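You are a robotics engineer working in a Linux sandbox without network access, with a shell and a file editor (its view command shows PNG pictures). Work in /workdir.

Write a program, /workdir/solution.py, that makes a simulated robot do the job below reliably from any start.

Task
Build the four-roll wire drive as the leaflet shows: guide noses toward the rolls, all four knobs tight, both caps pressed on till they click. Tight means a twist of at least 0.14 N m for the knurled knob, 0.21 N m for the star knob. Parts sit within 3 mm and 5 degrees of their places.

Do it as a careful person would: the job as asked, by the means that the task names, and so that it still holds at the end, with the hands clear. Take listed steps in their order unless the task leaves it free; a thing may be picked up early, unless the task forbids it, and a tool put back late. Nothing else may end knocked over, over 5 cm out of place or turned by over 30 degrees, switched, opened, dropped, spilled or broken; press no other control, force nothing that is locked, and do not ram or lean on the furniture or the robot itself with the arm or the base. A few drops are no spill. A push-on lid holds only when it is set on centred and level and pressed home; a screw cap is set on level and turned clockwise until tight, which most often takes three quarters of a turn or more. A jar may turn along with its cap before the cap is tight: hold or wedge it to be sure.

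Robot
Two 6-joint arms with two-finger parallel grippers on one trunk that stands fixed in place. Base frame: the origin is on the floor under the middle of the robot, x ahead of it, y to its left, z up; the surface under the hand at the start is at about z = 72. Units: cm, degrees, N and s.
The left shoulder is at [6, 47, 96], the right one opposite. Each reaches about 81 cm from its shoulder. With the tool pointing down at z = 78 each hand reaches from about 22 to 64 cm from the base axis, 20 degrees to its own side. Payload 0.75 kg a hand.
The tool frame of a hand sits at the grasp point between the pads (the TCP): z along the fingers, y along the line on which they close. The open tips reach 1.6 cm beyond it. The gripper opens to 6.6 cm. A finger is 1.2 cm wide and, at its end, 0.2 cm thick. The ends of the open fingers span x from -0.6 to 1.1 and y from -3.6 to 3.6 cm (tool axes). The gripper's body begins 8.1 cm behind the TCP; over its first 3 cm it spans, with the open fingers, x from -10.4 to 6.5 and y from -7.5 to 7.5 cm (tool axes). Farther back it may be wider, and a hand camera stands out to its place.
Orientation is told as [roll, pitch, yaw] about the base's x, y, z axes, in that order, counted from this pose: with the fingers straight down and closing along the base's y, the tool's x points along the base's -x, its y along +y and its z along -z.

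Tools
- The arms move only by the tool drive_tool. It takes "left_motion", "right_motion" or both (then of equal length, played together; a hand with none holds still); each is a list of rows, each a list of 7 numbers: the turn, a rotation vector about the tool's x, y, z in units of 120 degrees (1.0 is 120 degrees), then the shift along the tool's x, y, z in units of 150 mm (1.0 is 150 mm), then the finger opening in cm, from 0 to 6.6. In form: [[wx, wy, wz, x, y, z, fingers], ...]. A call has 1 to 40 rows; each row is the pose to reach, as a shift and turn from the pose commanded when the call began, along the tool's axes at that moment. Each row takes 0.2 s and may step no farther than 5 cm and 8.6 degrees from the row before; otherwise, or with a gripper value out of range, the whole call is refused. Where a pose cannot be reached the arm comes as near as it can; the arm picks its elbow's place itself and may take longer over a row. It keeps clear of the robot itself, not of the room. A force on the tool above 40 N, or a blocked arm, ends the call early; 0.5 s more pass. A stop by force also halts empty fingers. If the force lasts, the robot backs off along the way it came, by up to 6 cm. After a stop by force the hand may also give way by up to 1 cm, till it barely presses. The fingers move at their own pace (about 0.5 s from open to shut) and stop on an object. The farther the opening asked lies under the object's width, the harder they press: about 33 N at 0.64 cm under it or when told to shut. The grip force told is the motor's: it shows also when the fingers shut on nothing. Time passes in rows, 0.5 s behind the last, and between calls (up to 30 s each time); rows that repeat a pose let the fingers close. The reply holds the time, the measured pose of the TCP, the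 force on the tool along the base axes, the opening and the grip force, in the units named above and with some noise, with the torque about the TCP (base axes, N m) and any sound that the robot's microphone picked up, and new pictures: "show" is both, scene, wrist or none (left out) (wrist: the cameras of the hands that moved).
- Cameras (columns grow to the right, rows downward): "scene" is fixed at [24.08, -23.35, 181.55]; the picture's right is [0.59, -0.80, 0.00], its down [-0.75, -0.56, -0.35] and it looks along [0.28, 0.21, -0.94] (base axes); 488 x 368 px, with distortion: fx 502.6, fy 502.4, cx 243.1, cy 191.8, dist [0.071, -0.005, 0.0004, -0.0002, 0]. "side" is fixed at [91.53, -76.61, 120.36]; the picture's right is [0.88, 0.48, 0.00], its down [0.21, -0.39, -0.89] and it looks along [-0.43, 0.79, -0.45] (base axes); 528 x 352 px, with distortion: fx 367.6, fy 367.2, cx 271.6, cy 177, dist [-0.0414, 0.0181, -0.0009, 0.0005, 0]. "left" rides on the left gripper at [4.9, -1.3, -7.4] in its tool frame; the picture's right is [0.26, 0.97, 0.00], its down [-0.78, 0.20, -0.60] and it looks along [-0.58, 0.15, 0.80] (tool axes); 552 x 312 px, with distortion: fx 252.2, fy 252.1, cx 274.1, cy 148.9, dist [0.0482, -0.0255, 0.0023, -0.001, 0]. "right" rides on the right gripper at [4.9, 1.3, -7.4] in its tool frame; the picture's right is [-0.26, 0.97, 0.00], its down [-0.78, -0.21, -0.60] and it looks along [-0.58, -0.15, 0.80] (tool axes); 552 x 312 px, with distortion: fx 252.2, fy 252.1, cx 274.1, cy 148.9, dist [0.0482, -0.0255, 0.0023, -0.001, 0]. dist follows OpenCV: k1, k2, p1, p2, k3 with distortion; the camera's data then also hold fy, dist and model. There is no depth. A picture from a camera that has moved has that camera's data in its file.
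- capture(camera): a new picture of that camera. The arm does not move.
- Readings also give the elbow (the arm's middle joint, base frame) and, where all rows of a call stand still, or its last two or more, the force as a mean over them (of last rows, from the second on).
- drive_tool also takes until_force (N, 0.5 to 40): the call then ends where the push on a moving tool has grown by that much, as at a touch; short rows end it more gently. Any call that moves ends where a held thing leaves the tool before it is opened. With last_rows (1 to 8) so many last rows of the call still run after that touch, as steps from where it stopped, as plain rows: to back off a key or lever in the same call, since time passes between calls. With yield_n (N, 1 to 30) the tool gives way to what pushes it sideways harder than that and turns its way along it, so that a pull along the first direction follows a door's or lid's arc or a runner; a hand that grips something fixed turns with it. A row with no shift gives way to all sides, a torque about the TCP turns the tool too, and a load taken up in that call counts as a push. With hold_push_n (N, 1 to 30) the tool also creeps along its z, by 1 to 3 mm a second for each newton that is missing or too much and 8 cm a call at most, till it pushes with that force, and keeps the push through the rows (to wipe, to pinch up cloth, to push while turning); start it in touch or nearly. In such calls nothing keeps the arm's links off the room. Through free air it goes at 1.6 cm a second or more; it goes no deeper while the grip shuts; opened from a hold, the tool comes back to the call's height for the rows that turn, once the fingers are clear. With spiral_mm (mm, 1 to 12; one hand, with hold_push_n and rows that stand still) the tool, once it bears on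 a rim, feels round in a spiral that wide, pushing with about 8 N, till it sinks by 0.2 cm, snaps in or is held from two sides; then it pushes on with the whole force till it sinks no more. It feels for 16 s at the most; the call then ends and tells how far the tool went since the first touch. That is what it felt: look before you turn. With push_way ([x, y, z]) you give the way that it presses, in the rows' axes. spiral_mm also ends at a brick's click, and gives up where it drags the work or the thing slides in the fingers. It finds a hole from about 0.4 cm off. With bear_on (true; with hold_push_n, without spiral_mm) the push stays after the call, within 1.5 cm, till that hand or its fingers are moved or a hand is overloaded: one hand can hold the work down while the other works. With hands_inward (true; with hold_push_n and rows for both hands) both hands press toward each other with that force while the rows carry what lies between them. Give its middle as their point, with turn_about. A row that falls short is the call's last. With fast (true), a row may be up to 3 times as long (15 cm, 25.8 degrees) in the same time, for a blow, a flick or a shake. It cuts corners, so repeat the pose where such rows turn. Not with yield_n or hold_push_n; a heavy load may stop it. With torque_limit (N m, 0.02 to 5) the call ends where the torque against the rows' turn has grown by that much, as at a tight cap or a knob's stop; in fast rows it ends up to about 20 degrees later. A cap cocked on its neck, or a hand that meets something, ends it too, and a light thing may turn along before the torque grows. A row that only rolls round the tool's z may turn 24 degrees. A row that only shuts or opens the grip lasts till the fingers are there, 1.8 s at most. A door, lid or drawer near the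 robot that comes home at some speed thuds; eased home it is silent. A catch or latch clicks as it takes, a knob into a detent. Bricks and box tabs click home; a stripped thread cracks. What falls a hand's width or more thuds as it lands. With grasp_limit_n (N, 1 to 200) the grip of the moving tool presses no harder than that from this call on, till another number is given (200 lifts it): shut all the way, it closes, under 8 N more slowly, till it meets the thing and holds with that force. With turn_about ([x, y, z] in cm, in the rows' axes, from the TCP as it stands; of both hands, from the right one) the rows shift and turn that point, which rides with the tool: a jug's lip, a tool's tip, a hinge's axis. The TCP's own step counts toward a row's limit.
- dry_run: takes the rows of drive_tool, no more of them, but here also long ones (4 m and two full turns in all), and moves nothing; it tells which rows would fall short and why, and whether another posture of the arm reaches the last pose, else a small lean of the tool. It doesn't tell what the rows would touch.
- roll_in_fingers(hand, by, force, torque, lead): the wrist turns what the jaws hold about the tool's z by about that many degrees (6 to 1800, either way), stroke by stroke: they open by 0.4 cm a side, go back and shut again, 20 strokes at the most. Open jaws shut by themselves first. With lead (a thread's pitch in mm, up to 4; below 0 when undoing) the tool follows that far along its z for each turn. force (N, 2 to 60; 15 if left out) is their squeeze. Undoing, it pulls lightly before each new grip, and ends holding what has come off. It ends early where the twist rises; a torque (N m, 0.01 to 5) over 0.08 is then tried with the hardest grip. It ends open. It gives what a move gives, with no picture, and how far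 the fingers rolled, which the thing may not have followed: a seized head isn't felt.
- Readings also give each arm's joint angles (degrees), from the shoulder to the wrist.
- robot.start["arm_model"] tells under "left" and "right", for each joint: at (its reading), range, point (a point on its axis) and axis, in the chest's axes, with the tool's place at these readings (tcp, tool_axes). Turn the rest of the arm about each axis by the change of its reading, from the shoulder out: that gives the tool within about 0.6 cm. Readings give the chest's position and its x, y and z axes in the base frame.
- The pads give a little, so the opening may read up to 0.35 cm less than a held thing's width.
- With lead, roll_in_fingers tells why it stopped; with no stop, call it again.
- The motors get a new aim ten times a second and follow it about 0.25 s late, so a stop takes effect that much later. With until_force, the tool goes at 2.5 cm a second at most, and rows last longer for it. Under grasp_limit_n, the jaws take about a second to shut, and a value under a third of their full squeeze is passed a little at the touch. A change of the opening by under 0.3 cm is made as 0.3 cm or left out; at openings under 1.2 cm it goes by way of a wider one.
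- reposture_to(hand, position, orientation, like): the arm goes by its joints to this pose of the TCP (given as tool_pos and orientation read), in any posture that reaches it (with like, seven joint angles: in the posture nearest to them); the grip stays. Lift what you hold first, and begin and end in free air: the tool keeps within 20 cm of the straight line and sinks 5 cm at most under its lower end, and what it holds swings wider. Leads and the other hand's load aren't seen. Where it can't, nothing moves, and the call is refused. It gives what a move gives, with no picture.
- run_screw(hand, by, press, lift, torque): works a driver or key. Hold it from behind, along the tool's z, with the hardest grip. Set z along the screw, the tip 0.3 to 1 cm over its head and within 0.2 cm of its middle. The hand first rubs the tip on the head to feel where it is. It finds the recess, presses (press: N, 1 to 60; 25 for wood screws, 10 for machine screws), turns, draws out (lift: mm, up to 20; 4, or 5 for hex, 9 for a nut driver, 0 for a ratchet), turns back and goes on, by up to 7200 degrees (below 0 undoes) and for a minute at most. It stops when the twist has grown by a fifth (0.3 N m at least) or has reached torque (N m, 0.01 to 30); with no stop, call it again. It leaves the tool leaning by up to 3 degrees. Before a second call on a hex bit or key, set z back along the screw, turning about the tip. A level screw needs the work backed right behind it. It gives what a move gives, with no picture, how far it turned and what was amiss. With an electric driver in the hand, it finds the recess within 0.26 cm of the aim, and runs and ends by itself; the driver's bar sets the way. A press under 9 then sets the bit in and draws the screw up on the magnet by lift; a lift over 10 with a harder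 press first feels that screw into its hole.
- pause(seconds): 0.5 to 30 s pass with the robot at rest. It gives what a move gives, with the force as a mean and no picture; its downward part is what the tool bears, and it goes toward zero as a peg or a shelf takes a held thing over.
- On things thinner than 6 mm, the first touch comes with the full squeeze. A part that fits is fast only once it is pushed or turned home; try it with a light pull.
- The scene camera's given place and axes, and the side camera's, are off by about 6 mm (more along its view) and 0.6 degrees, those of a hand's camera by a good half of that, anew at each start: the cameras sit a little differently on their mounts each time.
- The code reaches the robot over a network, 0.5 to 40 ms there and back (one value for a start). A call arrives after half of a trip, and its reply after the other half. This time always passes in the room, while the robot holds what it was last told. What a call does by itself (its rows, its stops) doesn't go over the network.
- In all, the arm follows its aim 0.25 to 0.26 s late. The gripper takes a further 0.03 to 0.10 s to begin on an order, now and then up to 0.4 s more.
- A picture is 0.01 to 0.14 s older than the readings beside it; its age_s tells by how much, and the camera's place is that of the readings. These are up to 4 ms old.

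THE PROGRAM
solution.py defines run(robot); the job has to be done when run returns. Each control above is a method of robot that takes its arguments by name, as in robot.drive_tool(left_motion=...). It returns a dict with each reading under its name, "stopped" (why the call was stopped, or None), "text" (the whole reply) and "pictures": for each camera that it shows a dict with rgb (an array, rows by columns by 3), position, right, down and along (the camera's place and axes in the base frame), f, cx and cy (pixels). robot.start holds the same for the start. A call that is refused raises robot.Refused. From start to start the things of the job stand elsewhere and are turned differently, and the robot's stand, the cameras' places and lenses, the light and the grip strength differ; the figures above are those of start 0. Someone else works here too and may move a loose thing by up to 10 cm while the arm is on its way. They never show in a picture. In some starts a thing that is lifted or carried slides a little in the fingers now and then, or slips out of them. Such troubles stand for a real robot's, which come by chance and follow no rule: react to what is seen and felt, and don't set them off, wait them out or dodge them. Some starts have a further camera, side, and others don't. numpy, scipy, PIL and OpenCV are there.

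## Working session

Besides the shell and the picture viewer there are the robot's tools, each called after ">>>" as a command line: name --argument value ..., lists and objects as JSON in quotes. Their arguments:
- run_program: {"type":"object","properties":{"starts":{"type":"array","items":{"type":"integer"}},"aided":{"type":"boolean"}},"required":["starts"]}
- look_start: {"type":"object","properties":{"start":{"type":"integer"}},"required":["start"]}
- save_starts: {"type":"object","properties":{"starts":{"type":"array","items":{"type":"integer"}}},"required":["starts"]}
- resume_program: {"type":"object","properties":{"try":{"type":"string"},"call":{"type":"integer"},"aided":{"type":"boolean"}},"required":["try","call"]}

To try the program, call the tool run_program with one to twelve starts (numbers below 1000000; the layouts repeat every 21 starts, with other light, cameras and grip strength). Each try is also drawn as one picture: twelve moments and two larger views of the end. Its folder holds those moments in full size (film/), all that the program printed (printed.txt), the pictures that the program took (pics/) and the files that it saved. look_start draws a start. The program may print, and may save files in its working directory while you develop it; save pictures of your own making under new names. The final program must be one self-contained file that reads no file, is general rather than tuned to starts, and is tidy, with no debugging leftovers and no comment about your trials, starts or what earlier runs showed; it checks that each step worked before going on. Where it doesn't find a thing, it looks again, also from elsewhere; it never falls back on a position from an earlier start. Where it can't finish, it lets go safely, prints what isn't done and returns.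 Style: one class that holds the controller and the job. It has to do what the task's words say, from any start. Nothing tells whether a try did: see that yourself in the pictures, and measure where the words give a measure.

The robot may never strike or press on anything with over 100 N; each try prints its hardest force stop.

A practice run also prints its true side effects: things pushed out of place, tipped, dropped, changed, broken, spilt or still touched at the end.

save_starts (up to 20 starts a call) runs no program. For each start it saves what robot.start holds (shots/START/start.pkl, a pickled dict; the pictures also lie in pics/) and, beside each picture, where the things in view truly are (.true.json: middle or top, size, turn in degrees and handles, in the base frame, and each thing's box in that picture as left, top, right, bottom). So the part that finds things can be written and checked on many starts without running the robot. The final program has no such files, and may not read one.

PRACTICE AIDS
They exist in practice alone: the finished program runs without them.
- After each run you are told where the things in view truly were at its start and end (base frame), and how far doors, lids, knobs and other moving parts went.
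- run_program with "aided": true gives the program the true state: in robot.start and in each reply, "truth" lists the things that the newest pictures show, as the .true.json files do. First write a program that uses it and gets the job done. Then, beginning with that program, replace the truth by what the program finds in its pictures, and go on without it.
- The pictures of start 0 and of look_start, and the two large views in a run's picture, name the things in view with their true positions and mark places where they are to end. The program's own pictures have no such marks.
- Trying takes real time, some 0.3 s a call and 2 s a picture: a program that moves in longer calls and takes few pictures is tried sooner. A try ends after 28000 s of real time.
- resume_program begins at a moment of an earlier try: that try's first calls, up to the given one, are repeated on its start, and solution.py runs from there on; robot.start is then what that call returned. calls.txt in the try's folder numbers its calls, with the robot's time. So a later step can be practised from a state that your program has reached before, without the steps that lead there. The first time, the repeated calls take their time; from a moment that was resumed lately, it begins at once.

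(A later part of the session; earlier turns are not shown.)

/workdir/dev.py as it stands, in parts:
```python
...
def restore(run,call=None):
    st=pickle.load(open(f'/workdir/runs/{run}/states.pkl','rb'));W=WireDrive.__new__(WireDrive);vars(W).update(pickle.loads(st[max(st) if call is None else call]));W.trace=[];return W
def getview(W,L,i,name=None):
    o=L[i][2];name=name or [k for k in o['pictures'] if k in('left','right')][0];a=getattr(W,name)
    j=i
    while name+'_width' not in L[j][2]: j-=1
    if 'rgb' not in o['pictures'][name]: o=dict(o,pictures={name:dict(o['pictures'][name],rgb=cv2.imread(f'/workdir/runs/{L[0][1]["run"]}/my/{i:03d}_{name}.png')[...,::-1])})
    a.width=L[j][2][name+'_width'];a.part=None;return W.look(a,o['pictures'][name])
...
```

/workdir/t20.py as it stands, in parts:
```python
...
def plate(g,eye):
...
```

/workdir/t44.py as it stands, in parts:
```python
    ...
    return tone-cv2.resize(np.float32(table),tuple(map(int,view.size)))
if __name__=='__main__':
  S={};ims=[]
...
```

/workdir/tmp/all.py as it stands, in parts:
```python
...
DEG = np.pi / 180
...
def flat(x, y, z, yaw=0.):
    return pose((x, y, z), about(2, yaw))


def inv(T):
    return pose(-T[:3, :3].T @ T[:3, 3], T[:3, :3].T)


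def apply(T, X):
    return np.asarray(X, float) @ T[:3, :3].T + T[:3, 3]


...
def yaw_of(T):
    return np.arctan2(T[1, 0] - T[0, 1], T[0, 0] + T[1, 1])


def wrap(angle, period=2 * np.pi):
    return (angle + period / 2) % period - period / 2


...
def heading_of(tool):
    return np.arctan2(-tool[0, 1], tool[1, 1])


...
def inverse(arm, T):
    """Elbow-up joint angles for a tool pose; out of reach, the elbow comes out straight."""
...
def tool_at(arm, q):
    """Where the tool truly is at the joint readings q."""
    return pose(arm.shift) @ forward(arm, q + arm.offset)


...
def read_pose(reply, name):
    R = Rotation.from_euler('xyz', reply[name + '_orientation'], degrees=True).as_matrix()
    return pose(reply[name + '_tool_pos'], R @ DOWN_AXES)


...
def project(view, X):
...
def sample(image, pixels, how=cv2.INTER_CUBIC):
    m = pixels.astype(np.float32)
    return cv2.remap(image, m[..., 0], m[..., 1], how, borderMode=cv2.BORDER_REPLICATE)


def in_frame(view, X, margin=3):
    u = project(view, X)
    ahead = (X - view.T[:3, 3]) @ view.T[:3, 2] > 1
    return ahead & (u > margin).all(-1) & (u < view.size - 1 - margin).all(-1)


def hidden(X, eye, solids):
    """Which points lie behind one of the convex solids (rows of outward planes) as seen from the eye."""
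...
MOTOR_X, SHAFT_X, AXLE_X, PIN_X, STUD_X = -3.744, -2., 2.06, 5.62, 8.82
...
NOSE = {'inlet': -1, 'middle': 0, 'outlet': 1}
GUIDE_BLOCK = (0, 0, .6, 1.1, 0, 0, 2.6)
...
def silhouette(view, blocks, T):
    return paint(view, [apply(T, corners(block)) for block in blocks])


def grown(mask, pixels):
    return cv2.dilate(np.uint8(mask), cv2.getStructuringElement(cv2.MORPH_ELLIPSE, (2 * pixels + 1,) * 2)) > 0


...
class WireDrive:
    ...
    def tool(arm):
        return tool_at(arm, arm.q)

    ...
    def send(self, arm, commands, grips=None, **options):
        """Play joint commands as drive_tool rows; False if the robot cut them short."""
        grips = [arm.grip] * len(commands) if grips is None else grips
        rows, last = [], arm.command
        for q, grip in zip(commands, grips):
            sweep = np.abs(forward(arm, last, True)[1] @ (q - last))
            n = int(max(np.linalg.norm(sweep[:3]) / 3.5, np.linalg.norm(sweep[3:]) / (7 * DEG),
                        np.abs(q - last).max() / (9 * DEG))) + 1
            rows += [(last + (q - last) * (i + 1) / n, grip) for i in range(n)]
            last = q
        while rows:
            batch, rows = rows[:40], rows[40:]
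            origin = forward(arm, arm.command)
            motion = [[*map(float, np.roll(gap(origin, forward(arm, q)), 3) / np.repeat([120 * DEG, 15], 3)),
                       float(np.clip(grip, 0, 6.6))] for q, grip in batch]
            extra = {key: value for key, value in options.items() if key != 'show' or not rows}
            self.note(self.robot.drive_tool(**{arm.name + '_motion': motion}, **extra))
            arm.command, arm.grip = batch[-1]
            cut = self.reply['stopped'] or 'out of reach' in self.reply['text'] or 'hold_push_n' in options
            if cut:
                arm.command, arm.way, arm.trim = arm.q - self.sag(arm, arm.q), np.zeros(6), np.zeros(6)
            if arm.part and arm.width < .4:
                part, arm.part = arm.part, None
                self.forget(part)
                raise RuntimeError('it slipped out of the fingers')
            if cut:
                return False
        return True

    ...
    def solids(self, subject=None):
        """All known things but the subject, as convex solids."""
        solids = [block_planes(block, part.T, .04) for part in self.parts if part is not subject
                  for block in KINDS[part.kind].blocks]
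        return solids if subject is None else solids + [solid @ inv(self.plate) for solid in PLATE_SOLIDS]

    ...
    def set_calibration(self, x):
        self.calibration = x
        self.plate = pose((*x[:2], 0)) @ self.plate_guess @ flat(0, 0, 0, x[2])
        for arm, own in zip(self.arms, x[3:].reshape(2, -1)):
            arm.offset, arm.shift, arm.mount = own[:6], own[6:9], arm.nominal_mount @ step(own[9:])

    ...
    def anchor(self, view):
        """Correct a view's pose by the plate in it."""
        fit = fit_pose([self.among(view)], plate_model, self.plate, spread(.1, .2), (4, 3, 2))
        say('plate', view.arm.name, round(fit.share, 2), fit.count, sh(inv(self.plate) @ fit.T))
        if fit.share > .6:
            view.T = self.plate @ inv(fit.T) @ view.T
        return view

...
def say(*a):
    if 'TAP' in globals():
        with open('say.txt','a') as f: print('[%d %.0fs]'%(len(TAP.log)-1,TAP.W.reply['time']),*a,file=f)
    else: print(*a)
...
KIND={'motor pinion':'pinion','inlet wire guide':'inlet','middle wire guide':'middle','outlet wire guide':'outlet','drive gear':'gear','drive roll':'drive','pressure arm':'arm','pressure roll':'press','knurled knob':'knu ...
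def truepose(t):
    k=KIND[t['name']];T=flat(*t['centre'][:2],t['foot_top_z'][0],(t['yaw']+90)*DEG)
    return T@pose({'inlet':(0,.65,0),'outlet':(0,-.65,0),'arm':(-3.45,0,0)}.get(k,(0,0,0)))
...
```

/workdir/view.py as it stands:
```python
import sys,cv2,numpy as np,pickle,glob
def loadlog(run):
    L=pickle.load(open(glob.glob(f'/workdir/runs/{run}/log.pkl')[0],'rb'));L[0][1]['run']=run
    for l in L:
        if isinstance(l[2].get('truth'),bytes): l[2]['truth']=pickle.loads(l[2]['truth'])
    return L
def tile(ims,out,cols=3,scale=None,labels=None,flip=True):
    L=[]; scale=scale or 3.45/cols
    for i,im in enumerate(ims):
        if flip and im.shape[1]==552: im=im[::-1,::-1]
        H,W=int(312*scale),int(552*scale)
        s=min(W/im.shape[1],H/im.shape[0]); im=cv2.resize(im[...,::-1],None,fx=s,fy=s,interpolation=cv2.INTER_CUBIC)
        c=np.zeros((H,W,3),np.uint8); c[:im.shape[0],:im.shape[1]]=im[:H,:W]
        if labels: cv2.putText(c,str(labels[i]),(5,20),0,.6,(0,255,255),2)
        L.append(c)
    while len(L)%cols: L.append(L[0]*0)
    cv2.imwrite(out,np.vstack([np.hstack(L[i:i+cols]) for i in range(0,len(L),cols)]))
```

View /workdir/tmp/a.png

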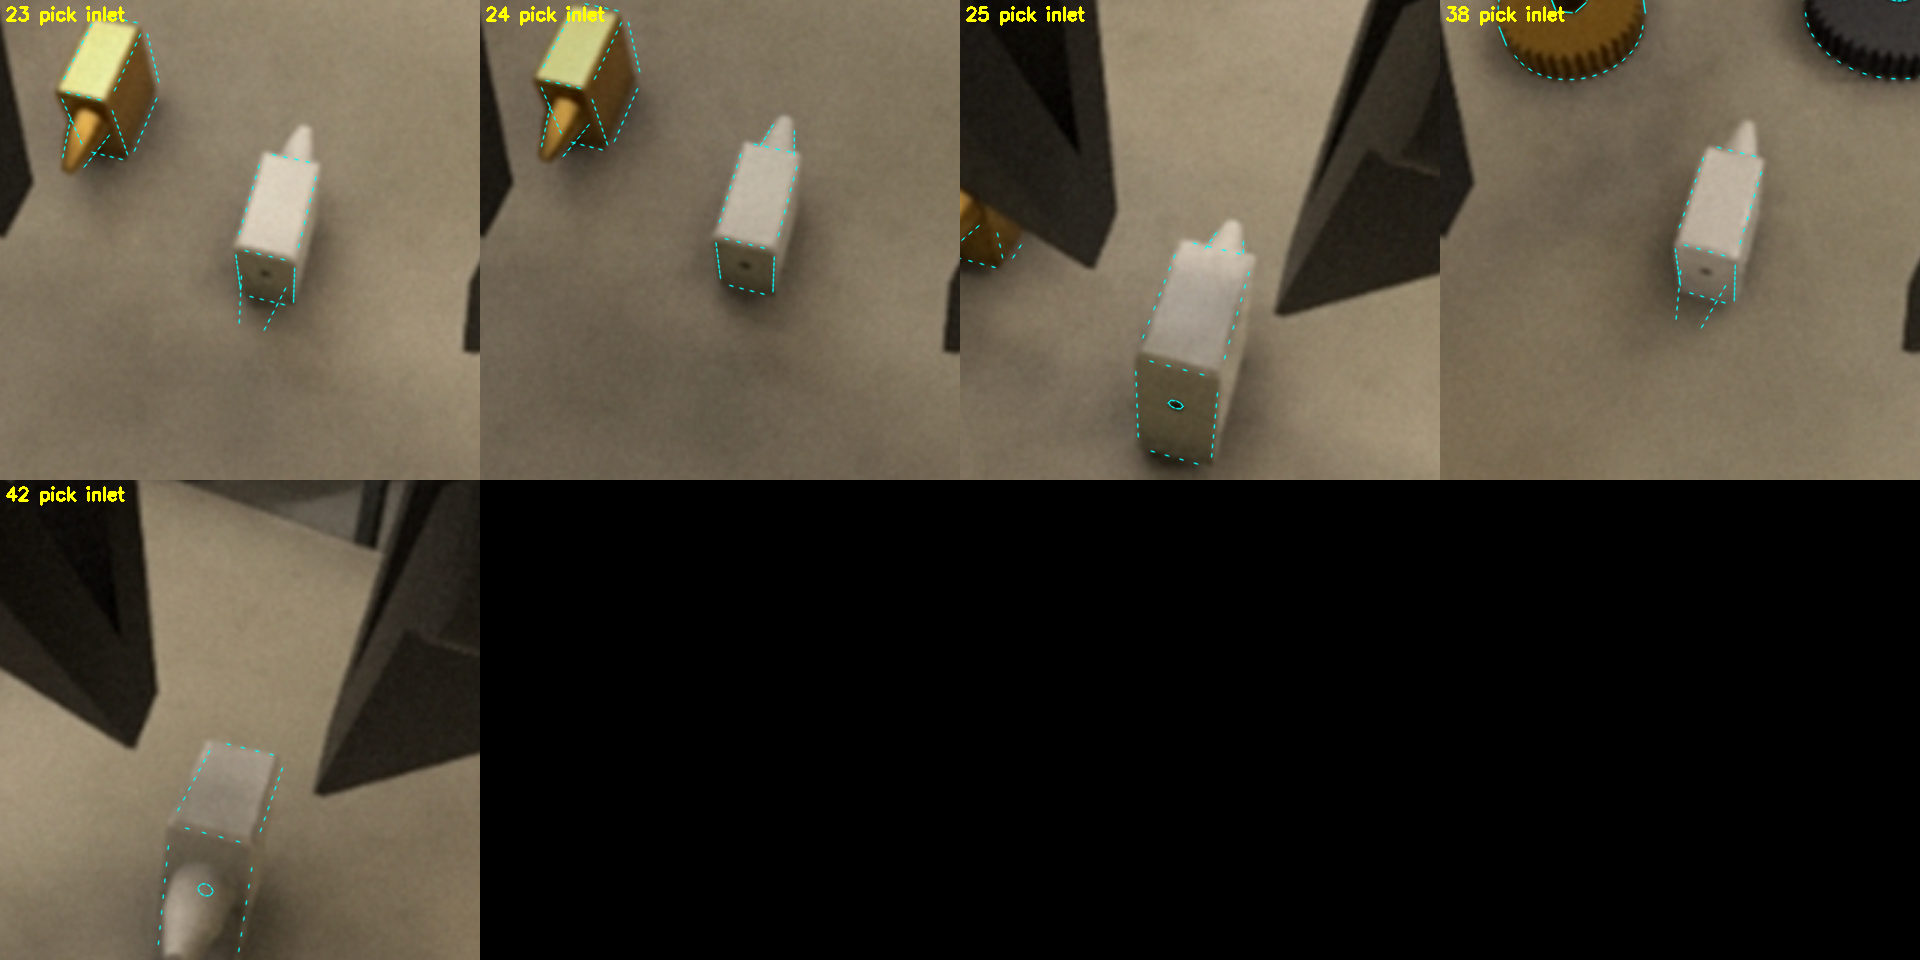

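```bash
cd /workdir; cat > t62.py <<'E'
from dev import *
def ridge(view,name,T,end):
    eye=apply(inv(T),view.T[:3,3]);across=np.cross((0,1,0),eye-(0,0,1.6));across/=np.linalg.norm(across)
    axis=np.array([(0,end*y,1.6) for y in np.linspace(1.5,2.25,6)])
    X=axis+np.array([-.58,0,.58])[:,None,None]*across
    Xw=apply(T,X);u=project(view,Xw)
    body=grown(silhouette(view,[GUIDE_BLOCK],T),1)
    ok=in_frame(view,Xw).all(0)&~hidden(Xw.reshape(-1,3),view.T[:3,3],view.blockers).reshape(3,-1).any(0)&~sample(np.uint8(body),u,cv2.INTER_NEAREST).any(0)
    c=np.log(sample(cv2.GaussianBlur(view.rgb,(0,0),.8),u).clip(0)+8)
    a,b=c[1]-c[0],c[1]-c[2]
    r=np.sqrt(np.maximum((a*b).sum(1),0))
    return (np.median(r[ok]) if ok.any() else np.nan),ok.sum()
rows=[]
for s in (0,1,2,3,4,6,7,8,9,10,11,12):
    run=f'021_start{s}';L=loadlog(run);W=restore(run);out=[]
    for i,e in enumerate(L[:-1]):
        if not e[3] or not any(k in (e[2].get('pictures') or {}) for k in('left','right')): continue
        n=e[3]['note'].split()
        if len(n)<2 or n[1] not in('inlet','outlet') or n[0] not in('pick','release','over'): continue
        name=n[1];W.set_calibration(e[3]['cal']);v=getview(W,L,i)
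        j=i
        while 'truth' not in L[j][2] or not [t for t in L[j][2]['truth'] if KIND[t['name']]==name]: j-=1
        t=[t for t in L[j][2]['truth'] if KIND[t['name']]==name][0]
        k=i+1
        while L[k][0]=='capture' or L[k][1].get('show') and n[0]!='pick': k+=1
        Ts=[T for kk,T in L[k][3]['parts'] if kk==name]
        if not Ts or t['tilt']>8 or np.linalg.norm(v.T[:3,3]-Ts[0][:3,3])>32: continue
        T=Ts[0];W.parts=[SimpleNamespace(kind=kk,T=TT) for kk,TT in L[k][3]['parts'] if kk!=name];v.blockers=v.blockers[:4]+W.solids()
        if n[0]!='pick': v=W.anchor.__func__(SimpleNamespace(among=lambda v:v,plate=W.plate),v) if 0 else v
        end=NOSE[name]*(1 if abs(wrap(yaw_of(T)-(t['yaw']+90)*DEG))<1.5 else -1)
        a,b=ridge(v,name,T,end),ridge(v,name,T,-end);out.append(f"{i}{name[0]}{n[0][0]} {a[0]:.2f}/{a[1]} {b[0]:.2f}/{b[1]}".replace('nan','-').replace('0.','.'))
    print(s,' | '.join(out[:16]))
E
python t62.py
```

```text
0 21ip .78/3 .37/4 | 22ip -/0 -/0 | 27io .00/6 .00/6 | 28io -/0 -/0 | 36ir .23/6 .00/6 | 37ir -/0 -/0 | 75op .61/4 .00/4 | 76op .83/3 .02/2 | 90op .46/3 .00/4 | 91op 1.08/2 .00/3 | 96oo .97/6 .00/5 | 97oo -/0 .74/1 | 107or .91/6 .31/5 | 108or 1.17/2 .10/3
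1 23ip .80/3 .19/4 | 38ip 1.00/4 .03/4 | 39ip -/0 -/0 | 47io .51/6 .00/6 | 48io -/0 -/0 | 59ir .77/5 .00/6 | 60ir -/0 -/0 | 101op 1.14/6 .00/6 | 102op 1.32/6 .02/6 | 117op .89/3 .00/4 | 118op .47/5 .00/6
2 31ip .59/4 .00/4 | 32ip -/0 -/0 | 37io .00/6 .00/6 | 38io -/0 -/0 | 48ir .25/6 .00/6 | 49ir -/0 -/0 | 83op .54/4 .03/4 | 84op .41/3 .01/2 | 99op 1.39/3 .00/4 | 100op 1.65/1 .00/3 | 106oo .00/6 .06/5 | 107oo -/0 .65/2 | 117or .84/6 .00/5 | 118or 1.49/3 .03/4
3 26ip .61/6 .00/6 | 27ip .41/6 .00/6 | 32io -/0 -/0 | 33io .62/6 -/0 | 42ir -/0 -/0 | 43ir .61/6 .00/6 | 62op 1.05/6 .00/6 | 63op 1.39/6 .01/6 | 76op 1.30/4 .00/4 | 77op 1.56/4 .00/4 | 78op .68/1 .16/3 | 90op 1.44/4 .04/4 | 91op -/0 -/0 | 96oo 1.43/6 .96/6 | 97oo -/0 -/0 | 107or 2.08/6 .62/6
4 26ip .59/6 .05/6 | 27ip .26/6 .00/6 | 32io -/0 -/0 | 33io .62/6 -/0 | 40ir -/0 -/0 | 41ir .15/6 .00/6 | 79op .65/4 .00/4 | 80op .62/3 .00/2 | 93op 1.46/4 .06/4 | 94op 1.67/1 .00/3 | 99oo .54/6 .00/5 | 100oo -/0 1.65/1 | 108or 1.06/6 .00/5 | 109or 1.42/2 .00/3
6 26ip .67/6 .00/6 | 27ip .31/6 .00/6 | 33io -/0 -/0 | 34io 1.16/6 -/0 | 64ip .92/3 .22/4 | 65ip -/0 -/0 | 70io .00/6 .28/6 | 71io -/0 -/0 | 80ir .23/6 .00/6 | 81ir -/0 -/0 | 116op 1.05/6 .05/6 | 117op 1.39/6 .00/6 | 132op 1.27/3 .00/4 | 133op .68/2 .00/3 | 140oo 1.27/6 .03/5 | 141oo -/0 .34/2
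7 25ip .82/4 .23/4 | 26ip -/0 -/0 | 31io .91/6 .00/6 | 32io -/0 -/0 | 42ir .36/6 .58/6 | 43ir -/0 -/0 | 80op 1.43/6 .00/6 | 81op 1.69/6 .00/3 | 94op 1.21/4 .00/4 | 95op 1.47/2 .00/3 | 101oo .66/6 .00/5 | 102oo -/0 .70/2 | 111or .84/6 .00/5 | 112or 1.43/3 .01/3
8 23ip .74/4 .08/4 | 24ip .76/3 .15/4 | 25ip .67/2 .35/3 | 38ip .82/3 .05/4 | 41ip 1.09/4 .00/2 | 42ip -/0 -/0 | 49io .00/6 .06/6 | 50io -/0 -/0 | 60ir .19/6 .00/6 | 61ir -/0 -/0 | 100op 1.19/6 .01/6 | 101op 1.55/6 .04/6 | 116op .91/3 .00/4 | 117op 1.37/1 .00/3 | 124oo .00/6 .00/6 | 125oo -/0 .51/2
9 26ip .74/4 .26/4 | 27ip -/0 -/0 | 32io .00/6 .30/6 | 33io -/0 -/0 | 41ir .19/6 .32/6 | 42ir -/0 -/0 | 101op .59/4 .00/4 | 102op .67/3 .01/2 | 118op 1.34/4 .00/4 | 119op 1.54/2 .00/3 | 126oo .87/6 .00/5 | 127oo 1.24/1 .43/2 | 136or 1.45/6 .00/5 | 137or 1.34/3 .00/3
10 27ip .81/3 .13/4 | 28ip -/0 -/0 | 34io .31/6 .32/6 | 35io -/0 -/0 | 44ir .16/6 .48/6 | 45ir -/0 -/0 | 79op 1.33/6 .00/6 | 80op 1.57/6 .00/6 | 94op 1.66/4 .00/4 | 95op 1.32/2 .00/3 | 100oo 1.65/6 .21/5 | 101oo -/0 .40/2 | 111or 1.59/6 .03/5 | 112or 1.41/3 .05/4
11 26ip .71/4 .17/4 | 27ip .76/3 .22/4 | 28ip .67/2 .13/3 | 40ip .70/3 .22/4 | 43ip -/0 -/0 | 50io .00/6 .00/6 | 51io -/0 -/0 | 61ir .00/6 .00/6 | 62ir -/0 -/0 | 96op .78/4 .02/4 | 97op .71/3 .00/2 | 111op 1.35/3 .00/4 | 112op 1.53/2 .00/3 | 118oo .99/5 .00/3 | 119oo -/0 .63/2 | 127or .88/4 .00/3
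12 39ip .63/3 .00/3 | 40ip -/0 -/0 | 46io .32/6 .58/6 | 47io -/0 -/0 | 59ir .21/6 .96/6 | 60ir -/0 -/0 | 96op -/0 .00/1 | 97op -/0 -/0 | 113op 1.03/1 .01/1 | 114op -/0 -/0 | 119oo .00/5 .15/6 | 120oo -/0 -/0 | 131or .94/5 .00/6 | 132or .99/1 -/0
```

```bash
cd /workdir; cat > seg.sh <<'E'
# seg.sh run from-pattern to-pattern [exclude] [width]
awk -v a="$2" -v b="$3" '$0~a{f=1} f{print} f&&$0~b{exit}' runs/$1/say.txt | grep -v -E "${4:-zzzz}" | sed -E "s/\('([a-z]{3})[a-z ]*', /(\1 /g; s/ +/ /g" | cut -c1-${5:-150}
E
chmod +x seg.sh; ./seg.sh 021_start12 'plan arm' 'DONE arm' 'plate|STOPPED|seat merit|hover' 120 | head -70
```

```text
[426 1358s] plan arm right 0.84 0.84
[427 1361s] second 0.89 189 [-0.01 -0.02 0.04 -0.10 0.40 0.19]
[430 1366s] down miss [ 0.07 0.01 -0.09]
[431 1367s] width 0.87 32.9 [ 0.16 0.04 -0.08]
[434 1377s] hold 0.86 168 [ 0.03 0.05 -0.04 -0.13 -0.03 -0.13] [1.53 0.02 2.48]
[438 1384s] h 1.80 [ 0.04 -0.01 2.06 0.08 -0.07 0.02] [-1.0, -0.6, 0.9]
[439 1385s] h 1.56 [ 0.09 0.17 1.94 0.46 -0.48 0.22] [0.2, 0.3, 4.2]
[440 1388s] spiral [-0.04 0.37 1.28 0.61 -0.62 0.23] ['the right tool went since the first touch: [-0.06, 0.11, -0.57]',
[441 1389s] h 0.78 [ 0.01 0.55 1.25 1.19 -0.75 0.17] [-2.9, -1.4, 6.8]
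[442 1400s] spiral [-0.00 0.01 0.05 2.18 -0.30 4.27] ['the right tool went since the first touch: [0.03, -0.58, -1.23]',
[442 1400s] seated [-0.00 0.01 0.05 2.18 -0.30 4.27] [(inl [54.0, 2.9, 78.8], -90.0, 0), (mid [54.0, -4.5, 78.8], -90.0,
[444 1402s] release 1.73 [0.02 0.03 0.02]
[447 1404s] confirm 0.82 148 [ 0.04 0.01 -0.00 0.25 0.14 -0.14] [(inl [54.0, 2.9, 78.8], -90.0, 0), (mid [54.0, -4.5, 78
[447 1404s] DONE arm 1403.7
```

```bash
cd /workdir; ./seg.sh 021_start12 'DONE arm' 'SETBACK arm' 'plate|STOPPED|seat merit|hover|first|second|width|down' 110 | head -50; echo; grep -h -B3 'SETBACK arm' runs/021_start{4,6,7,8,11}/say.txt | sed -E 's/ +/ /g'| cut -c1-110
```

```text
[447 1404s] DONE arm 1403.7
[449 1414s] plan arm right 1.07 1.07
[456 1431s] hold 0.92 112 [-0.05 -0.04 0.01 -0.59 0.31 0.15] [0.79 0.02 2.76]
[460 1438s] h 1.99 [-0.02 0.03 1.97 0.16 -0.06 -0.21] [0.9, 0.5, 0.6]
[461 1439s] h 1.47 [ 0.01 0.06 1.50 0.24 -0.02 -0.19] [0.7, -0.8, 1.4]
[462 1440s] h 1.00 [ 0.02 0.11 1.33 0.29 -0.11 -0.20] [-1.5, -1.3, 5.6]
[463 1441s] h 0.83 [-0.04 0.24 1.15 0.35 -0.41 -0.05] [-6.3, -3.9, 8.8]
[464 1442s] h 0.65 [-0.04 0.27 1.05 0.31 -0.55 0.11] [-5.9, -4.1, 11.6]
[466 1460s] spiral [-0.52 0.32 0.30 1.13 -0.69 -2.63] ["stopped in row 1 (right hand): the force on the tool c
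[467 1461s] h -0.20 [-0.44 0.31 0.30 1.15 -0.92 -2.57] [0.7, 0.5, 7.4]
[469 1479s] spiral [-0.47 0.53 0.35 0.58 -0.06 -3.33] ["stopped in row 1 (right hand): the force on the tool c
[473 1482s] hold 0.33 115 [ 0.10 0.01 0.08 -0.11 1.18 1.29] [0.69 0.02 2.71]
[473 1482s] wide 0.64 106 [ 0.28 0.15 0.29 9.36 -13.06 -4.80]
[473 1482s] SETBACK arm it did not go onto its place

[461 1367s] plate right 0.68 35 [ 0.08 0.03 -0.05 0.02 0.13 0.13]
[461 1367s] hold 0.32 151 [-0.05 -0.32 0.16 -5.65 0.35 0.49] [1.47 0.03 2.18]
[461 1367s] wide 0.48 132 [ 0.14 0.33 0.24 18.73 -6.04 -0.89]
[461 1367s] SETBACK arm it did not go onto its place
--
[528 1572s] plate right 0.85 24 [ 0.11 0.05 -0.03 -0.09 0.05 -0.01]
[528 1572s] hold 0.32 111 [-0.09 -0.05 0.09 0.06 -0.11 3.64] [1.27 0.07 2.71]
[528 1572s] wide 0.53 114 [ 0.17 0.08 0.51 -6.59 11.36 0.38]
[528 1572s] SETBACK arm it did not go onto its place
--
[536 1503s] plate right 0.89 17 [0.03 0.05 0.01 0.10 0.11 0.02]
[536 1503s] hold 0.31 109 [-0.08 0.02 0.19 -1.22 3.34 0.55] [ 0.81 -0.06 2.61]
[536 1503s] wide 0.53 107 [ 0.12 0.19 0.43 9.14 -14.31 -2.77]
[536 1503s] SETBACK arm it did not go onto its place
--
[580 1600s] plate right 0.92 10 [-0.02 0.04 0.03 -0.02 0.04 0.04]
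[580 1600s] hold 0.32 123 [-0.25 -0.13 0.28 -0.60 1.56 2.15] [ 1.29 -0.04 2.63]
[580 1600s] wide 0.58 115 [ 0.02 0.01 0.43 8.12 -14.55 -2.89]
[580 1600s] SETBACK arm it did not go onto its place
--
[582 1696s] hold 0.31 113 [ 0.17 0.13 0.06 1.05 -0.54 1.05] [ 0.70 -0.06 2.77]
[582 1696s] wide 0.82 109 [ 0.41 0.26 0.17 9.48 -13.39 -7.71]
[582 1696s] seat merit -1.49
[582 1696s] SETBACK arm it did not go onto its place
--
[616 1781s] hold 0.3 114 [-0.08 -0.03 0.29 -1.16 0.86 -3.25] [ 1.21 -0.03 2.32]
[616 1781s] wide 0.82 111 [ 0.38 0.24 0.17 8.71 -12.66 -4.95]
[616 1781s] seat merit -1.52
[616 1781s] SETBACK arm it did not go onto its place
--
[507 1526s] plate right 0.95 17 [ 0.01 0.07 0.07 -0.05 0.00 -0.01]
[507 1526s] hold 0.33 122 [ 0.01 -0.04 0.02 -0.50 -0.03 0.91] [ 0.65 -0.10 3.02]
[507 1526s] wide 0.42 118 [ 0.23 0.12 0.49 -0.49 1.05 2.61]
[507 1526s] SETBACK arm it did not go onto its place
```

```bash
cd /workdir; cat > t63.py <<'E'
from dev import *
# truth of the held part along insert stages
def trace(run,name,maxn=14,skip=0):
    L=loadlog(run);W=restore(run);y0=5.5 if W.plate[1,3]>0 else -4.5;P=flat(54,y0,77.5);line=None;prev=''
    for i,e in enumerate(L):
        if not e[3]: continue
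        n=e[3]['note']
        if n=='insert '+name and e[0]=='drive_tool':
            k=[j for j in (0,1) if e[3]['held'][j]]
            if not k: continue
            a=W.arms[k[0]];W.set_calibration(e[3]['cal']);T=inv(W.plate)@tool_at(a,inverse(a,read_pose(e[2],a.name)))@e[3]['held'][k[0]][1]
            ts=[t for t in e[2].get('truth',[]) if KIND[t['name']]==name]
            if not ts: continue
            t=min(ts,key=lambda t:np.linalg.norm(truepose(t)[:3,3]-(P@T)[:3,3]));yl=3.6*np.sign(T[1,3])
            if line is None: line=f"{run[4:]} {i} {'LR'[k[0]]}{'+' if yl>0 else '-'}:";m=0
            m+=1
            if T[2,3]<2.3 and m<maxn: line+=f" {'S' if 'spiral_mm' in e[1] else ''}[{T[2,3]:.1f} {t['centre'][0]-59.5:.1f},{t['centre'][1]-y0-yl:.1f} {t['yaw']+90:.0f}/{t['tilt']}]".replace('0.','.').replace('-.0','0').replace('.0','0')
        elif line and n!='insert '+name: print(line,'->',n[:4]);line=None
if __name__=='__main__':
  for s in (0,2,3,4,6,7,8,9,10,11,12): trace(f'021_start{s}','arm',11)
E
python t63.py | awk '{c[$1]++; if(c[$1]<=4) print}'
```

```text
start0 461 R+: [1.6 -.1,-.1 1/1] [1.3 -.1,0 1/1] [.8 0,0 1/1] [.3 0,0 1/1] [0 0,0 1/1] -> rele
start0 495 R-: [2.1 -.2,-.2 0/0] [1.8 0,0 1/1] [1.5 0,0 1/1] [.8 -.1,0 1/1] [.3 0,0 1/1] [0 0,0 1/1] -> rele
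start2 505 R+: [2.2 0,0 1/1] [20 0,.1 0/1] [1.4 0,0 0/1] [.9 0,0 0/1] [.3 0,0 0/1] [0 0,0 0/0] -> rele
start2 526 R-: [2.1 -.1,.1 0/0] [2.2 -.1,-.1 0/1] [2.1 0,.2 1/1] [1.9 .1,.2 0/1] [1.4 0,.3 -1/5] [1.4 0,.3 -1/5] S[.6 -.1,.4 -3/12] [.6 -.1,.5 -3/13] -> rele
start3 411 L+: [2.1 -.2,.1 0/0] [20 0,0 0/0] [1.3 0,.1 0/0] [10 0,0 1/1] [.3 -.1,.1 0/1] [.1 0,.1 0/1] -> rele
start3 433 R-: [2.1 -.1,0 0/1] [1.6 -.1,0 0/1] [1.3 0,.1 0/1] [.7 -.1,0 0/0] [.2 -.1,0 0/0] [0 0,0 0/1] -> rele
start4 446 R+: [2.3 -.1,-.1 1/0] [2.2 -.2,-.2 -3/1] [20 -.2,-.1 -5/1] [1.8 -.1,0 -6/4] [1.5 -.1,0 -8/8] [10 -.2,-.1 -8/21] [10 -.2,-.1 -9/21] -> reco
start4 480 R+: [1.9 -.1,-.1 0/0] [1.4 -.1,-.1 1/0] [10 -.1,0 1/0] [.5 -.1,0 1/0] [.1 -.1,0 1/0] -> rele
start4 501 R-: [1.7 -.1,-.1 0/0] [1.5 -.1,0 0/0] [10 -.1,0 0/0] [.4 -.1,0 0/0] [0 0,0 0/0] -> rele
start6 490 L+: [2.1 -.1,.3 0/0] [2.1 0,.2 0/1] [2.3 -.2,.1 0/1] [20 -.1,.2 0/1] [1.3 -.1,.1 0/1] [.9 -.1,.1 0/2] [.4 -.1,.1 0/2] [.1 0,.1 0/2] -> rele
start6 515 R-: [2.1 .1,.2 0/1] [20 .2,.2 0/2] [1.6 .1,.3 -2/6] [10 0,.3 -3/11] [.7 0,.3 -3/15] [.4 -.1,.2 -4/22] [.4 -.1,.2 -5/22] S[.3 -.3,.3 -5/23] [.3 -.3,.3 -4/23] -> reco
start6 547 R-: [2.3 .1,.2 0/1] [20 0,0 0/1] [1.5 0,0 0/1] [.9 0,0 0/1] [.3 0,0 0/1] [0 0,0 0/1] -> rele
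start7 495 L+: [2.1 -.3,0 0/1] [1.9 -.1,.1 0/1] [1.4 -.1,0 0/1] [10 -.1,.1 0/1] [.3 -.1,0 0/1] [.2 0,0 0/2] S[0 0,0 2/0] -> rele
start7 521 R-: [2.1 -.2,0 0/0] [2.2 -.1,.1 0/1] [1.5 -.1,0 -1/1] [1.3 0,0 -2/1] [1.1 -.1,.1 -2/3] [.8 -.2,0 -2/8] [.3 -.4,-.1 -4/17] [.2 -.4,-.1 -5/17] -> reco
start7 556 R-: [2.1 0,-.2 0/1] [2.2 -.1,.1 0/1] [2.1 0,.1 0/1] [1.7 0,.2 -1/5] [1.1 -.2,0 -1/9] [.9 -.2,0 -2/10] [.4 -.4,-.1 -5/19] [.4 -.4,-.1 -6/19] S[.2 -.4,-.2 -8/17] -> rele
start7 602 R-: [2.1 -.1,-.2 0/0] [2.2 0,0 0/0] [1.9 -.1,-.1 0/0] [1.3 -.1,-.1 0/0] [10 -.1,0 0/1] [.4 -.1,0 0/1] [0 -.1,0 0/1] -> rele
start8 548 R+: [20 -.1,.1 1/0] [1.4 -.1,0 0/0] [.9 -.1,0 0/1] [.5 -.1,0 0/1] [0 -.1,0 0/1] -> rele
start8 570 R-: [20 0,.1 -1/1] [1.5 0,.1 -2/2] [1.2 -.1,.1 -2/2] [1.2 0,.1 -3/3] S[.3 -.4,-.2 -2/17] [.3 -.4,-.2 -2/17] S[.2 -.6,-.3 -6/18] [.3 -.6,-.2 -6/18] [.3 -.6,-.2 -6/18] -> reco
start8 604 R-: [20 -.1,.1 0/1] [1.4 -.1,.1 -1/2] [1.3 0,.1 -1/2] [1.2 0,0 -2/2] S[.3 -.4,-.2 -1/16] [.3 -.4,-.2 -1/16] S[.2 -.5,-.3 -4/17] [.2 -.5,-.3 -4/17] [.2 -.5,-.3 -4/17] -> reco
start8 635 R-: [20 -.1,.1 0/0] [1.4 -.1,.1 0/1] [1.2 -.1,.1 -1/1] [.4 -.1,0 -1/1] [0 -.1,0 -1/1] -> rele
start9 439 R+: [2.2 -.1,0 1/1] [1.9 -.1,0 0/0] [2.3 -.2,.3 1/1] [2.1 -.1,.2 1/1] [1.9 -.2,.2 0/2] [1.7 -.1,.3 -1/4] [1.6 0,.4 -3/6] S[10 -.1,.5 -5/13] [1.2 0,.5 -8/15] -> rele
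start9 491 R+: [2.1 -.2,0 1/0] [2.1 0,.1 1/0] [20 .1,.2 0/1] S[1.3 .1,.4 -4/10] [1.3 .2,.4 -5/12] S[.5 -.2,.8 9/18] [.5 -.2,.8 9/18] -> reco
start9 650 R+: [2.2 .1,.2 1/1] [2.1 .1,.2 1/1] S[2.1 .3,.4 -2/0] [2.1 .3,.4 -2/0] [2.1 .3,.4 -2/0] -> reco
start9 810 R+: [2.2 -.3,.3 1/0] [2.2 -.1,.3 1/0] [2.2 -.1,.4 1/1] S[2.1 -.2,.1 -1/0] [2.1 -.2,.1 -1/0] [2.1 -.2,.1 -1/0] -> reco
start10 565 R+: [2.2 -.1,.2 1/1] [2.1 -.1,.1 1/1] [2.2 0,.2 1/1] [1.9 .1,.3 0/1] [1.8 .2,.4 0/2] S[1.1 .1,.4 -2/10] [1.2 .2,.5 -4/12] S[.6 .2,1.1 -4/16] -> rele
start10 594 R-: [2.2 -.1,.1 0/0] [20 0,.1 0/0] [1.6 0,.1 -1/0] [1.2 0,.1 -2/0] [.6 0,.1 -2/0] [0 0,.1 -2/0] -> rele
start11 462 R+: [20 0,0 1/1] [1.4 0,0 0/1] [10 -.1,0 0/0] [.5 -.1,0 0/1] [0 -.1,0 0/0] -> rele
start11 484 R-: [2.1 0,.1 0/1] [1.5 -.1,.1 -1/1] [1.3 0,.1 -1/1] [1.2 0,.1 -2/2] S[.3 -.4,-.2 -5/19] [.3 -.4,-.2 -5/19] S[.1 -.8,0 -8/18] [.1 -.7,0 -9/18] -> rele
start11 527 R-: [1.9 0,0 0/1] [1.4 0,0 0/1] [.9 0,0 0/1] [.5 0,0 0/1] [0 0,0 -1/1] -> rele
start12 435 R+: [2.1 0,0 0/0] [2.1 0,0 1/0] [2.1 .1,.1 1/0] [1.9 .1,.2 -1/2] S[1.3 0,.2 -3/4] [1.3 0,.3 -5/4] S[0 0,0 0/4] -> rele
start12 457 R-: [2.2 0,0 0/0] [20 0,0 0/0] [1.5 0,.1 0/0] [1.3 0,.1 -1/0] [1.1 0,.1 -3/3] [10 -.1,.1 -3/4] S[.3 -.8,-.4 -7/17] [.3 -.7,-.3 -7/18] -> reco
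start12 492 R-: [2.2 0,-.1 0/0] [1.9 0,0 0/0] [1.6 0,.1 0/0] [1.3 0,.1 0/0] [1.2 0,.1 -2/2] S[.6 -.3,-.1 -1/12] [.4 -.3,-.1 0/14] -> reco
start12 528 R-: [2.3 0,0 0/0] [20 0,.1 0/0] [1.4 -.1,0 0/1] [.9 0,.1 0/1] [.4 0,.1 0/1] [.1 0,.1 0/0] -> rele
```

```bash
cd /workdir; cat > t64.py <<'E'
from dev import *
def trace(run,name='arm'):
    L=loadlog(run);W=restore(run);line=None
    for i,e in enumerate(L):
        if not e[3]: continue
        n=e[3]['note']
        if n=='insert '+name and e[0]=='drive_tool':
            k=[j for j in (0,1) if e[3]['held'][j]]
            if not k: continue
            a=W.arms[k[0]];W.set_calibration(e[3]['cal']);tool=inv(W.plate)@tool_at(a,inverse(a,read_pose(e[2],a.name)));T=tool@e[3]['held'][k[0]][1];yl=3.6*np.sign(T[1,3])
            if line is None: line=f"{run[9:]} {i} {'LR'[k[0]]}{'+' if yl>0 else '-'} hd{heading_of(tool)/DEG:.0f} t{np.arccos(-tool[2,2])/DEG:.0f}:";m=0;rows=[]
            st=apply(T,(STUD_X-AXLE_X,0,0))-(STUD_X,yl,0);pi=apply(T,(PIN_X-AXLE_X,0,0))-(PIN_X,yl,0)
            rows.append((len(e[1][a.name+'_motion']),st,pi,e[2][a.name+'_force'][2],'spiral_mm' in e[1]))
        elif line and n!='insert '+name:
            j=max(q for q,r in enumerate(rows[:5]) if r[0]>=6 and not r[4])
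            for r in rows[j:j+4]:
                if r[4]: break
                p=r[1] if r[1][2]>1.85 else r[2];line+=' %s%d(%d,%d)f%.0f'%('s' if r[1][2]>1.85 else 'p',p[2]*100,p[0]*100,p[1]*100,r[3])
            print(line,'OK' if n[:4]=='rele' and not any(r[4] for r in rows) else '');line=None
for s in (0,2,3,4,6,7,8,10,11,12): trace(f'021_start{s}')
E
python t64.py
```

```text
0 461 R+ hd72 t37: s244(0,0)f0 p162(-9,-5)f-0 p131(-9,1)f0 p81(-3,-2)f2 OK
0 495 R- hd19 t18: s262(-1,-4)f2 p179(-6,0)f0 p146(-1,1)f0 p81(-8,-4)f1 OK
2 505 R+ hd73 t35: s223(-6,-1)f1 s199(0,2)f1 p140(-8,0)f1 p89(-7,0)f0 OK
2 526 R- hd81 t18: s227(-14,-6)f-1 s212(-6,15)f0 s193(8,23)f3 p147(-1,38)f5 
3 411 L+ hd-29 t18: s237(-1,-4)f1 s195(1,-3)f1 p132(3,-2)f1 p95(-3,-6)f1 OK
3 433 R- hd71 t42: s232(1,-3)f0 s209(-1,-1)f0 p160(-2,2)f0 p132(6,5)f3 OK
4 446 R+ hd72 t36: s231(-15,0)f1 s214(-17,9)f3 s198(-13,31)f4 p180(-4,49)f5 
4 480 R+ hd71 t36: s228(-3,-4)f1 s193(-5,-7)f1 p138(-8,-9)f1 p103(-4,-1)f1 OK
4 501 R- hd11 t18: s245(4,-1)f1 p168(-8,-9)f-0 p148(-8,-7)f1 p100(-4,-8)f0 OK
6 490 L+ hd-74 t44: s225(-14,10)f0 s193(-13,10)f1 p130(-7,8)f1 p83(-6,6)f1 OK
6 515 R- hd30 t18: s265(1,4)f0 s212(-2,8)f1 s200(3,15)f4 p157(0,32)f2 
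6 547 R- hd30 t18: s244(4,-14)f0 s197(-7,-11)f1 p147(-14,-7)f1 p87(-13,-10)f0 OK
7 495 L+ hd-31 t31: s245(-15,0)f0 s191(-6,5)f1 p139(-2,-1)f1 p96(-2,3)f1 
7 521 R- hd30 t18: s239(-2,3)f-0 s214(-2,5)f1 p151(-4,1)f1 p128(4,7)f2 
7 556 R- hd30 t18: s218(-3,5)f0 s205(6,18)f2 p167(6,24)f2 p104(-15,16)f0 
7 602 R- hd30 t18: s217(-4,0)f0 p183(-10,-4)f0 p130(-12,-4)f1 p93(-7,-3)f1 OK
8 548 R+ hd73 t36: s244(-3,-1)f2 s203(-3,0)f1 p145(-2,-4)f1 p96(1,-5)f2 OK
8 570 R- hd29 t19: s236(0,-3)f0 s200(1,0)f2 p151(-2,13)f1 p123(-4,7)f2 
8 604 R- hd31 t19: s241(-2,4)f-0 s203(-8,3)f2 p143(-6,7)f0 p128(-2,4)f3 
8 635 R- hd81 t25: s229(-3,-5)f-0 s203(-2,3)f2 p141(2,0)f1 p120(6,-1)f4 OK
10 565 R+ hd74 t37: s273(9,15)f1 s218(0,10)f0 s199(2,19)f3 s192(18,28)f4 
10 594 R- hd91 t24: s250(-2,-2)f0 s204(2,0)f2 p159(-4,4)f1 p121(-2,8)f1 OK
11 462 R+ hd71 t35: s239(-2,2)f1 s197(-7,1)f1 p141(-9,0)f1 p99(-9,0)f1 OK
11 484 R- hd29 t18: s251(-3,5)f-0 s205(0,8)f1 p149(-5,8)f1 p129(1,9)f2 
11 527 R- hd29 t18: s234(0,-12)f2 s190(-2,-5)f-0 p132(-2,-3)f0 p87(0,-4)f1 OK
12 435 R+ hd70 t36: s230(2,-5)f1 s207(4,0)f1 s199(8,19)f4 
12 457 R- hd30 t18: s250(6,0)f1 s197(-1,0)f1 p150(1,5)f1 p133(1,10)f6 
12 492 R- hd31 t18: s215(-9,-5)f1 s187(-6,0)f1 p159(0,5)f2 p132(1,8)f4 
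12 528 R- hd81 t24: s237(-3,-2)f-0 s206(0,2)f2 p136(-12,-4)f0 p84(-9,-1)f2 OK
```

```bash
cd /workdir; X='plate|STOPPED|seat merit|hover|first|second|down|  h '; ./seg.sh 021_start8 'plan middle right' 'DONE middle' "$X" 140; ./seg.sh 021_start9 'plan middle right' 'DONE middle' "$X" 140; cat > t65.py <<'E'
from dev import *
import sys
# changes of a kind's true tilt/place over a run
run,name=sys.argv[1:3];L=loadlog(run);last=None;n=0
for i,e in enumerate(L):
    ts=[t for t in e[2].get('truth',[]) if KIND[t['name']]==name]
    if ts and e[3]:
        k=[(t['centre'],t['yaw'],t['tilt']) for t in ts]
        if last is None or len(k)!=len(last) or any(abs(a[2]-b[2])>3 for a,b in zip(k,last)): print(i,e[3]['note'],k);last=k;n+=1
        if n>int(sys.argv[3]): break
E
python t65.py 021_start8 middle 8; python t65.py 021_start9 middle 8
```

```text
[80 241s] plan middle right 0.99 0.99
[85 251s] width 1.1 33.3 [ 0.01 0.08 -0.02]
[88 264s] hold 0.71 76 [-0.02 0.10 0.01 2.37 -0.73 -0.44] [ 1.37 -0.11 2.38]
[93 281s] seated [-0.20 0.06 -0.01 -0.27 -0.25 -0.06] [(mid [54.0, -4.5, 78.8], 90.0, 2)]
[95 283s] release 3.72 [ 0.01 -0.08 -0.31]
[98 285s] confirm 0.6 84 [-0.06 0.01 -0.01 -0.33 -0.04 0.24] [(mid [54.0, -4.5, 78.8], 90.0, 0)]
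[98 285s] DONE middle 284.8
[61 192s] plan middle right 1.00 1.00
[66 201s] width 1.09 32.5 [-0.01 0.11 0.01]
[69 212s] hold 0.69 81 [ 0.01 0.04 -0.08 0.54 0.09 -0.43] [ 1.32 -0.07 2.54]
[74 223s] seated [ 0.17 -0.04 0.02 1.65 -1.60 -0.64] [(mid [54.0, -4.5, 78.8], 90.0, 2)]
[76 225s] release 3.74 [-0.11 -0.02 -0.02]
[79 228s] confirm 0.38 64 [ 0.08 0.12 0.00 0.01 -0.09 -4.38] [(mid [54.0, -4.5, 78.8], 90.0, 0)]
[83 234s] width 1.09 33.6 [ 0.02 0.03 -0.04]
[89 250s] hold 0.76 84 [ 0.00 -0.07 0.01 -1.81 -0.38 0.23] [ 1.39 -0.07 2.47]
[94 266s] seated [ 0.18 -0.06 0.02 0.65 -0.35 0.05] [(mid [54.0, -4.5, 78.8], 90.0, 2)]
[96 268s] release 3.74 [ 0.04 -0.04 -0.22]
[99 270s] confirm 0.77 80 [ 0.05 0.01 0.01 0.28 -0.24 0.04] [(mid [54.0, -4.5, 78.8], 90.0, 0)]
[99 270s] DONE middle 270.4
1  [([65.4, 16.5, 73.3], -63.0, 0)]
176 regrip gear [([53.7, -4.5, 78.9], 90.0, 15)]
1  [([58.8, 30.3, 73.3], -102.0, 0)]
52 relay middle [([41.2, 10.8, 83.6], 127.0, 6)]
53 relay middle [([34.9, 7.8, 74.3], 90.0, 0)]
561 over arm [([54.4, -4.5, 78.9], 90.0, 27)]
568 recover arm [([54.0, -4.5, 78.8], 90.0, 0)]
594 over arm [([54.4, -4.5, 78.9], 90.0, 26)]
601 recover arm [([54.0, -4.5, 78.8], 90.0, 0)]
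627 over arm [([54.5, -4.5, 78.6], 90.0, 64)]
```

```bash
cd /workdir; grep -h confirm runs/021_start*/say.txt | wc -l; for s in 0 2 3 4 6 7 8 9 10 11 12; do echo -n "$s: "; awk '/ plan /{k=$4} /confirm/{printf "%s %s%s ",substr(k,1,3),$4,($4<0.5?"!"$1"]":"")}' runs/021_start$s/say.txt; echo; done;  X='plate|STOPPED|seat merit|hover|first|second|down|  h '; ./seg.sh 021_start9 'plan arm' 'zzz' "$X" 120 | head -36
```

```text
151
0: inl 0.85 mid 0.65 out 0.82 pin 0.79 gea 0.62 gea 0.41![224] gea 0.46![249] dri 0.65 dri 0.56 arm 0.83 arm 0.65 pre 0.68 pre 0.82 
2: inl 0.84 mid 0.7 out 0.79 pin 0.84 gea 0.59 gea 0.42![241] gea 0.42![277] gea 0.5 dri 0.49![322] dri 0.49![345] arm 0.78 arm 0.86 pre 0.65 pre 0.68 
3: inl 0.86 mid 0.85 out 0.78 pin 0.89 gea 0.81 gea 0.72 dri 0.56 dri 0.79 arm 0.81 arm 0.85 pre 0.55 pre 0.74 
4: inl 0.74 mid 0.77 out 0.86 pin 0.92 gea 0.94 gea 0.41![190] gea 0.42![212] gea 0.48![233] dri 0.7 dri 0.77 arm 0.86 arm 0.82 pre 0.81 pre 0.78 
6: inl 0.81 inl 0.87 mid 0.63 out 0.84 pin 0.92 gea 0.77 gea 0.46![253] dri 0.51 dri 0.54 arm 0.84 arm 0.82 
7: inl 0.89 mid 0.7 out 0.8 pin 0.96 gea 0.81 gea 0.42![201] gea 0.42![240] gea 0.41![268] dri 0.59 dri 0.61 arm 0.82 arm 0.39![571] arm 0.72 pre 0.77 pre 0.77 
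8: inl 0.73 mid 0.6 out 0.84 pin 0.95 gea 0.41![173] gea 0.38![215] gea 0.35![262] gea 0.41![299] gea 0.41![319] gea 0.46![342] dri 0.56 dri 0.78 arm 0.85 arm 0.86 pre 0.86 pre 0.8 
9: inl 0.79 mid 0.38![79] mid 0.77 out 0.77 pin 0.91 gea 0.66 gea 0.42![217] gea 0.46![242] dri 0.68 dri 0.7 arm 0.36![457] 
10: inl 0.84 mid 0.84 out 0.82 pin 0.88 gea 0.57 gea 0.41![233] gea 0.41![285] gea 0.42![304] gea 0.42![350] dri 0.63 dri 0.64 arm 0.49![582] arm 0.84 pre 0.22![904] pre 0.38![925] pre 0.86 
11: inl 0.64 mid 0.6 out 0.75 pin 0.88 gea 0.64 gea 0.41![217] gea 0.42![238] gea 0.46![260] dri 0.62 dri 0.58 arm 0.76 arm 0.29![498] arm 0.73 pre 0.79 pre 0.86 
12: inl 0.83 mid 0.84 out 0.74 pin 0.96 gea 0.64 gea 0.46![216] dri 0.66 dri 0.75 arm 0.82 arm 0.88 pre 0.85 pre 0.83 
[431 1304s] plan arm right 0.84 0.84
[435 1312s] width 0.86 33.5 [0.15 0.14 0.10]
[438 1322s] hold 0.8 135 [ 0.05 0.10 -0.04 0.66 -0.09 -2.43] [1.66 0.01 2.56]
[452 1370s] spiral [ 0.47 2.01 -0.10 3.47 -2.17 5.71] ["stopped in row 2 (right hand): the force on the tool changed by 
[452 1370s] seated [ 0.47 2.01 -0.10 3.47 -2.17 5.71] [(inl [54.0, 2.9, 78.8], -91.0, 0), (mid [54.0, -4.5, 78.8], 90.0,
[454 1373s] release 1.73 [ 0.07 -0.22 -0.02]
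[457 1375s] confirm 0.36 110 [ 0.18 0.38 0.20 -0.12 -0.33 0.41] [(inl [54.0, 2.9, 78.8], -91.0, 0), (mid [54.0, -4.5, 78
[462 1383s] width 0.88 32.8 [-0.03 0.06 0.06]
[468 1399s] hold 0.33 153 [-0.02 0.01 0.04 1.77 -1.20 -0.72] [3.24 0.03 1.17]
[468 1399s] wide 0.52 139 [ 0.14 0.36 0.59 -2.50 0.92 -1.14]
[468 1399s] SETBACK arm it did not go onto its place
[479 1424s] release 3.5300000000000002 [-0.02 0.01 -0.01]
[482 1436s] plan arm right 0.84 0.84
[487 1447s] width 0.86 33.0 [ 0.07 0.15 -0.04]
[490 1458s] hold 0.87 140 [ 0.01 -0.10 0.02 -0.59 -0.28 -0.01] [ 1.72 -0.00 2.27]
[500 1491s] spiral [ 0.08 0.67 0.49 1.93 -2.24 3.01] ["stopped in row 1 (right hand): the force on the tool changed by a
[503 1509s] spiral [ 0.13 0.94 0.63 3.21 -3.20 5.55] ["stopped in row 1 (right hand): the force on the tool changed by a
[505 1512s] SETBACK arm it slipped out of the fingers
[511 1527s] survey right [31.85 -8.95 92.49] 17 []
[513 1535s] survey left [40.93 15.06 91.78] 17 []
[514 1538s] survey left [40.85 32.56 91.78] 17 []
[516 1544s] survey right [ 40.35 -23.92 92.49] 17 []
[517 1547s] survey right [ 40.32 -41.68 92.49] 17 []
[518 1551s] survey right [ 30.45 -15.42 92.49] 17 []
[520 1559s] survey left [31.03 6.46 91.78] 17 []
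[521 1562s] survey left [41.29 25.17 91.78] 17 []
[522 1566s] survey left [50.84 41.49 91.78] 17 []
[523 1570s] survey left [30.98 15.28 91.78] 17 []
[525 1577s] survey right [ 50.30 -32.50 92.49] 17 []
[526 1582s] survey right [30.51 -6.61 92.49] 17 []
[527 1586s] survey right [ 30.66 -34.07 92.49] 17 []
[528 1590s] survey right [28.92 -3.76 90.49] 17 []
[529 1595s] survey right [ 50.33 -23.77 92.49] 17 []
[531 1601s] survey left [30.88 41.81 91.78] 17 []
[532 1605s] survey left [50.84 32.45 91.78] 17 []
[533 1608s] survey left [40.89 23.84 91.78] 17 []
```

```bash
cd /workdir; python vw.py 021_start8 171:173 297:299 -z; python - <<'E'
import cv2
a=cv2.imread('/workdir/tmp/a.png');cv2.imwrite('/workdir/tmp/a.png',a[:480])
E
```

```text
(no output)
```

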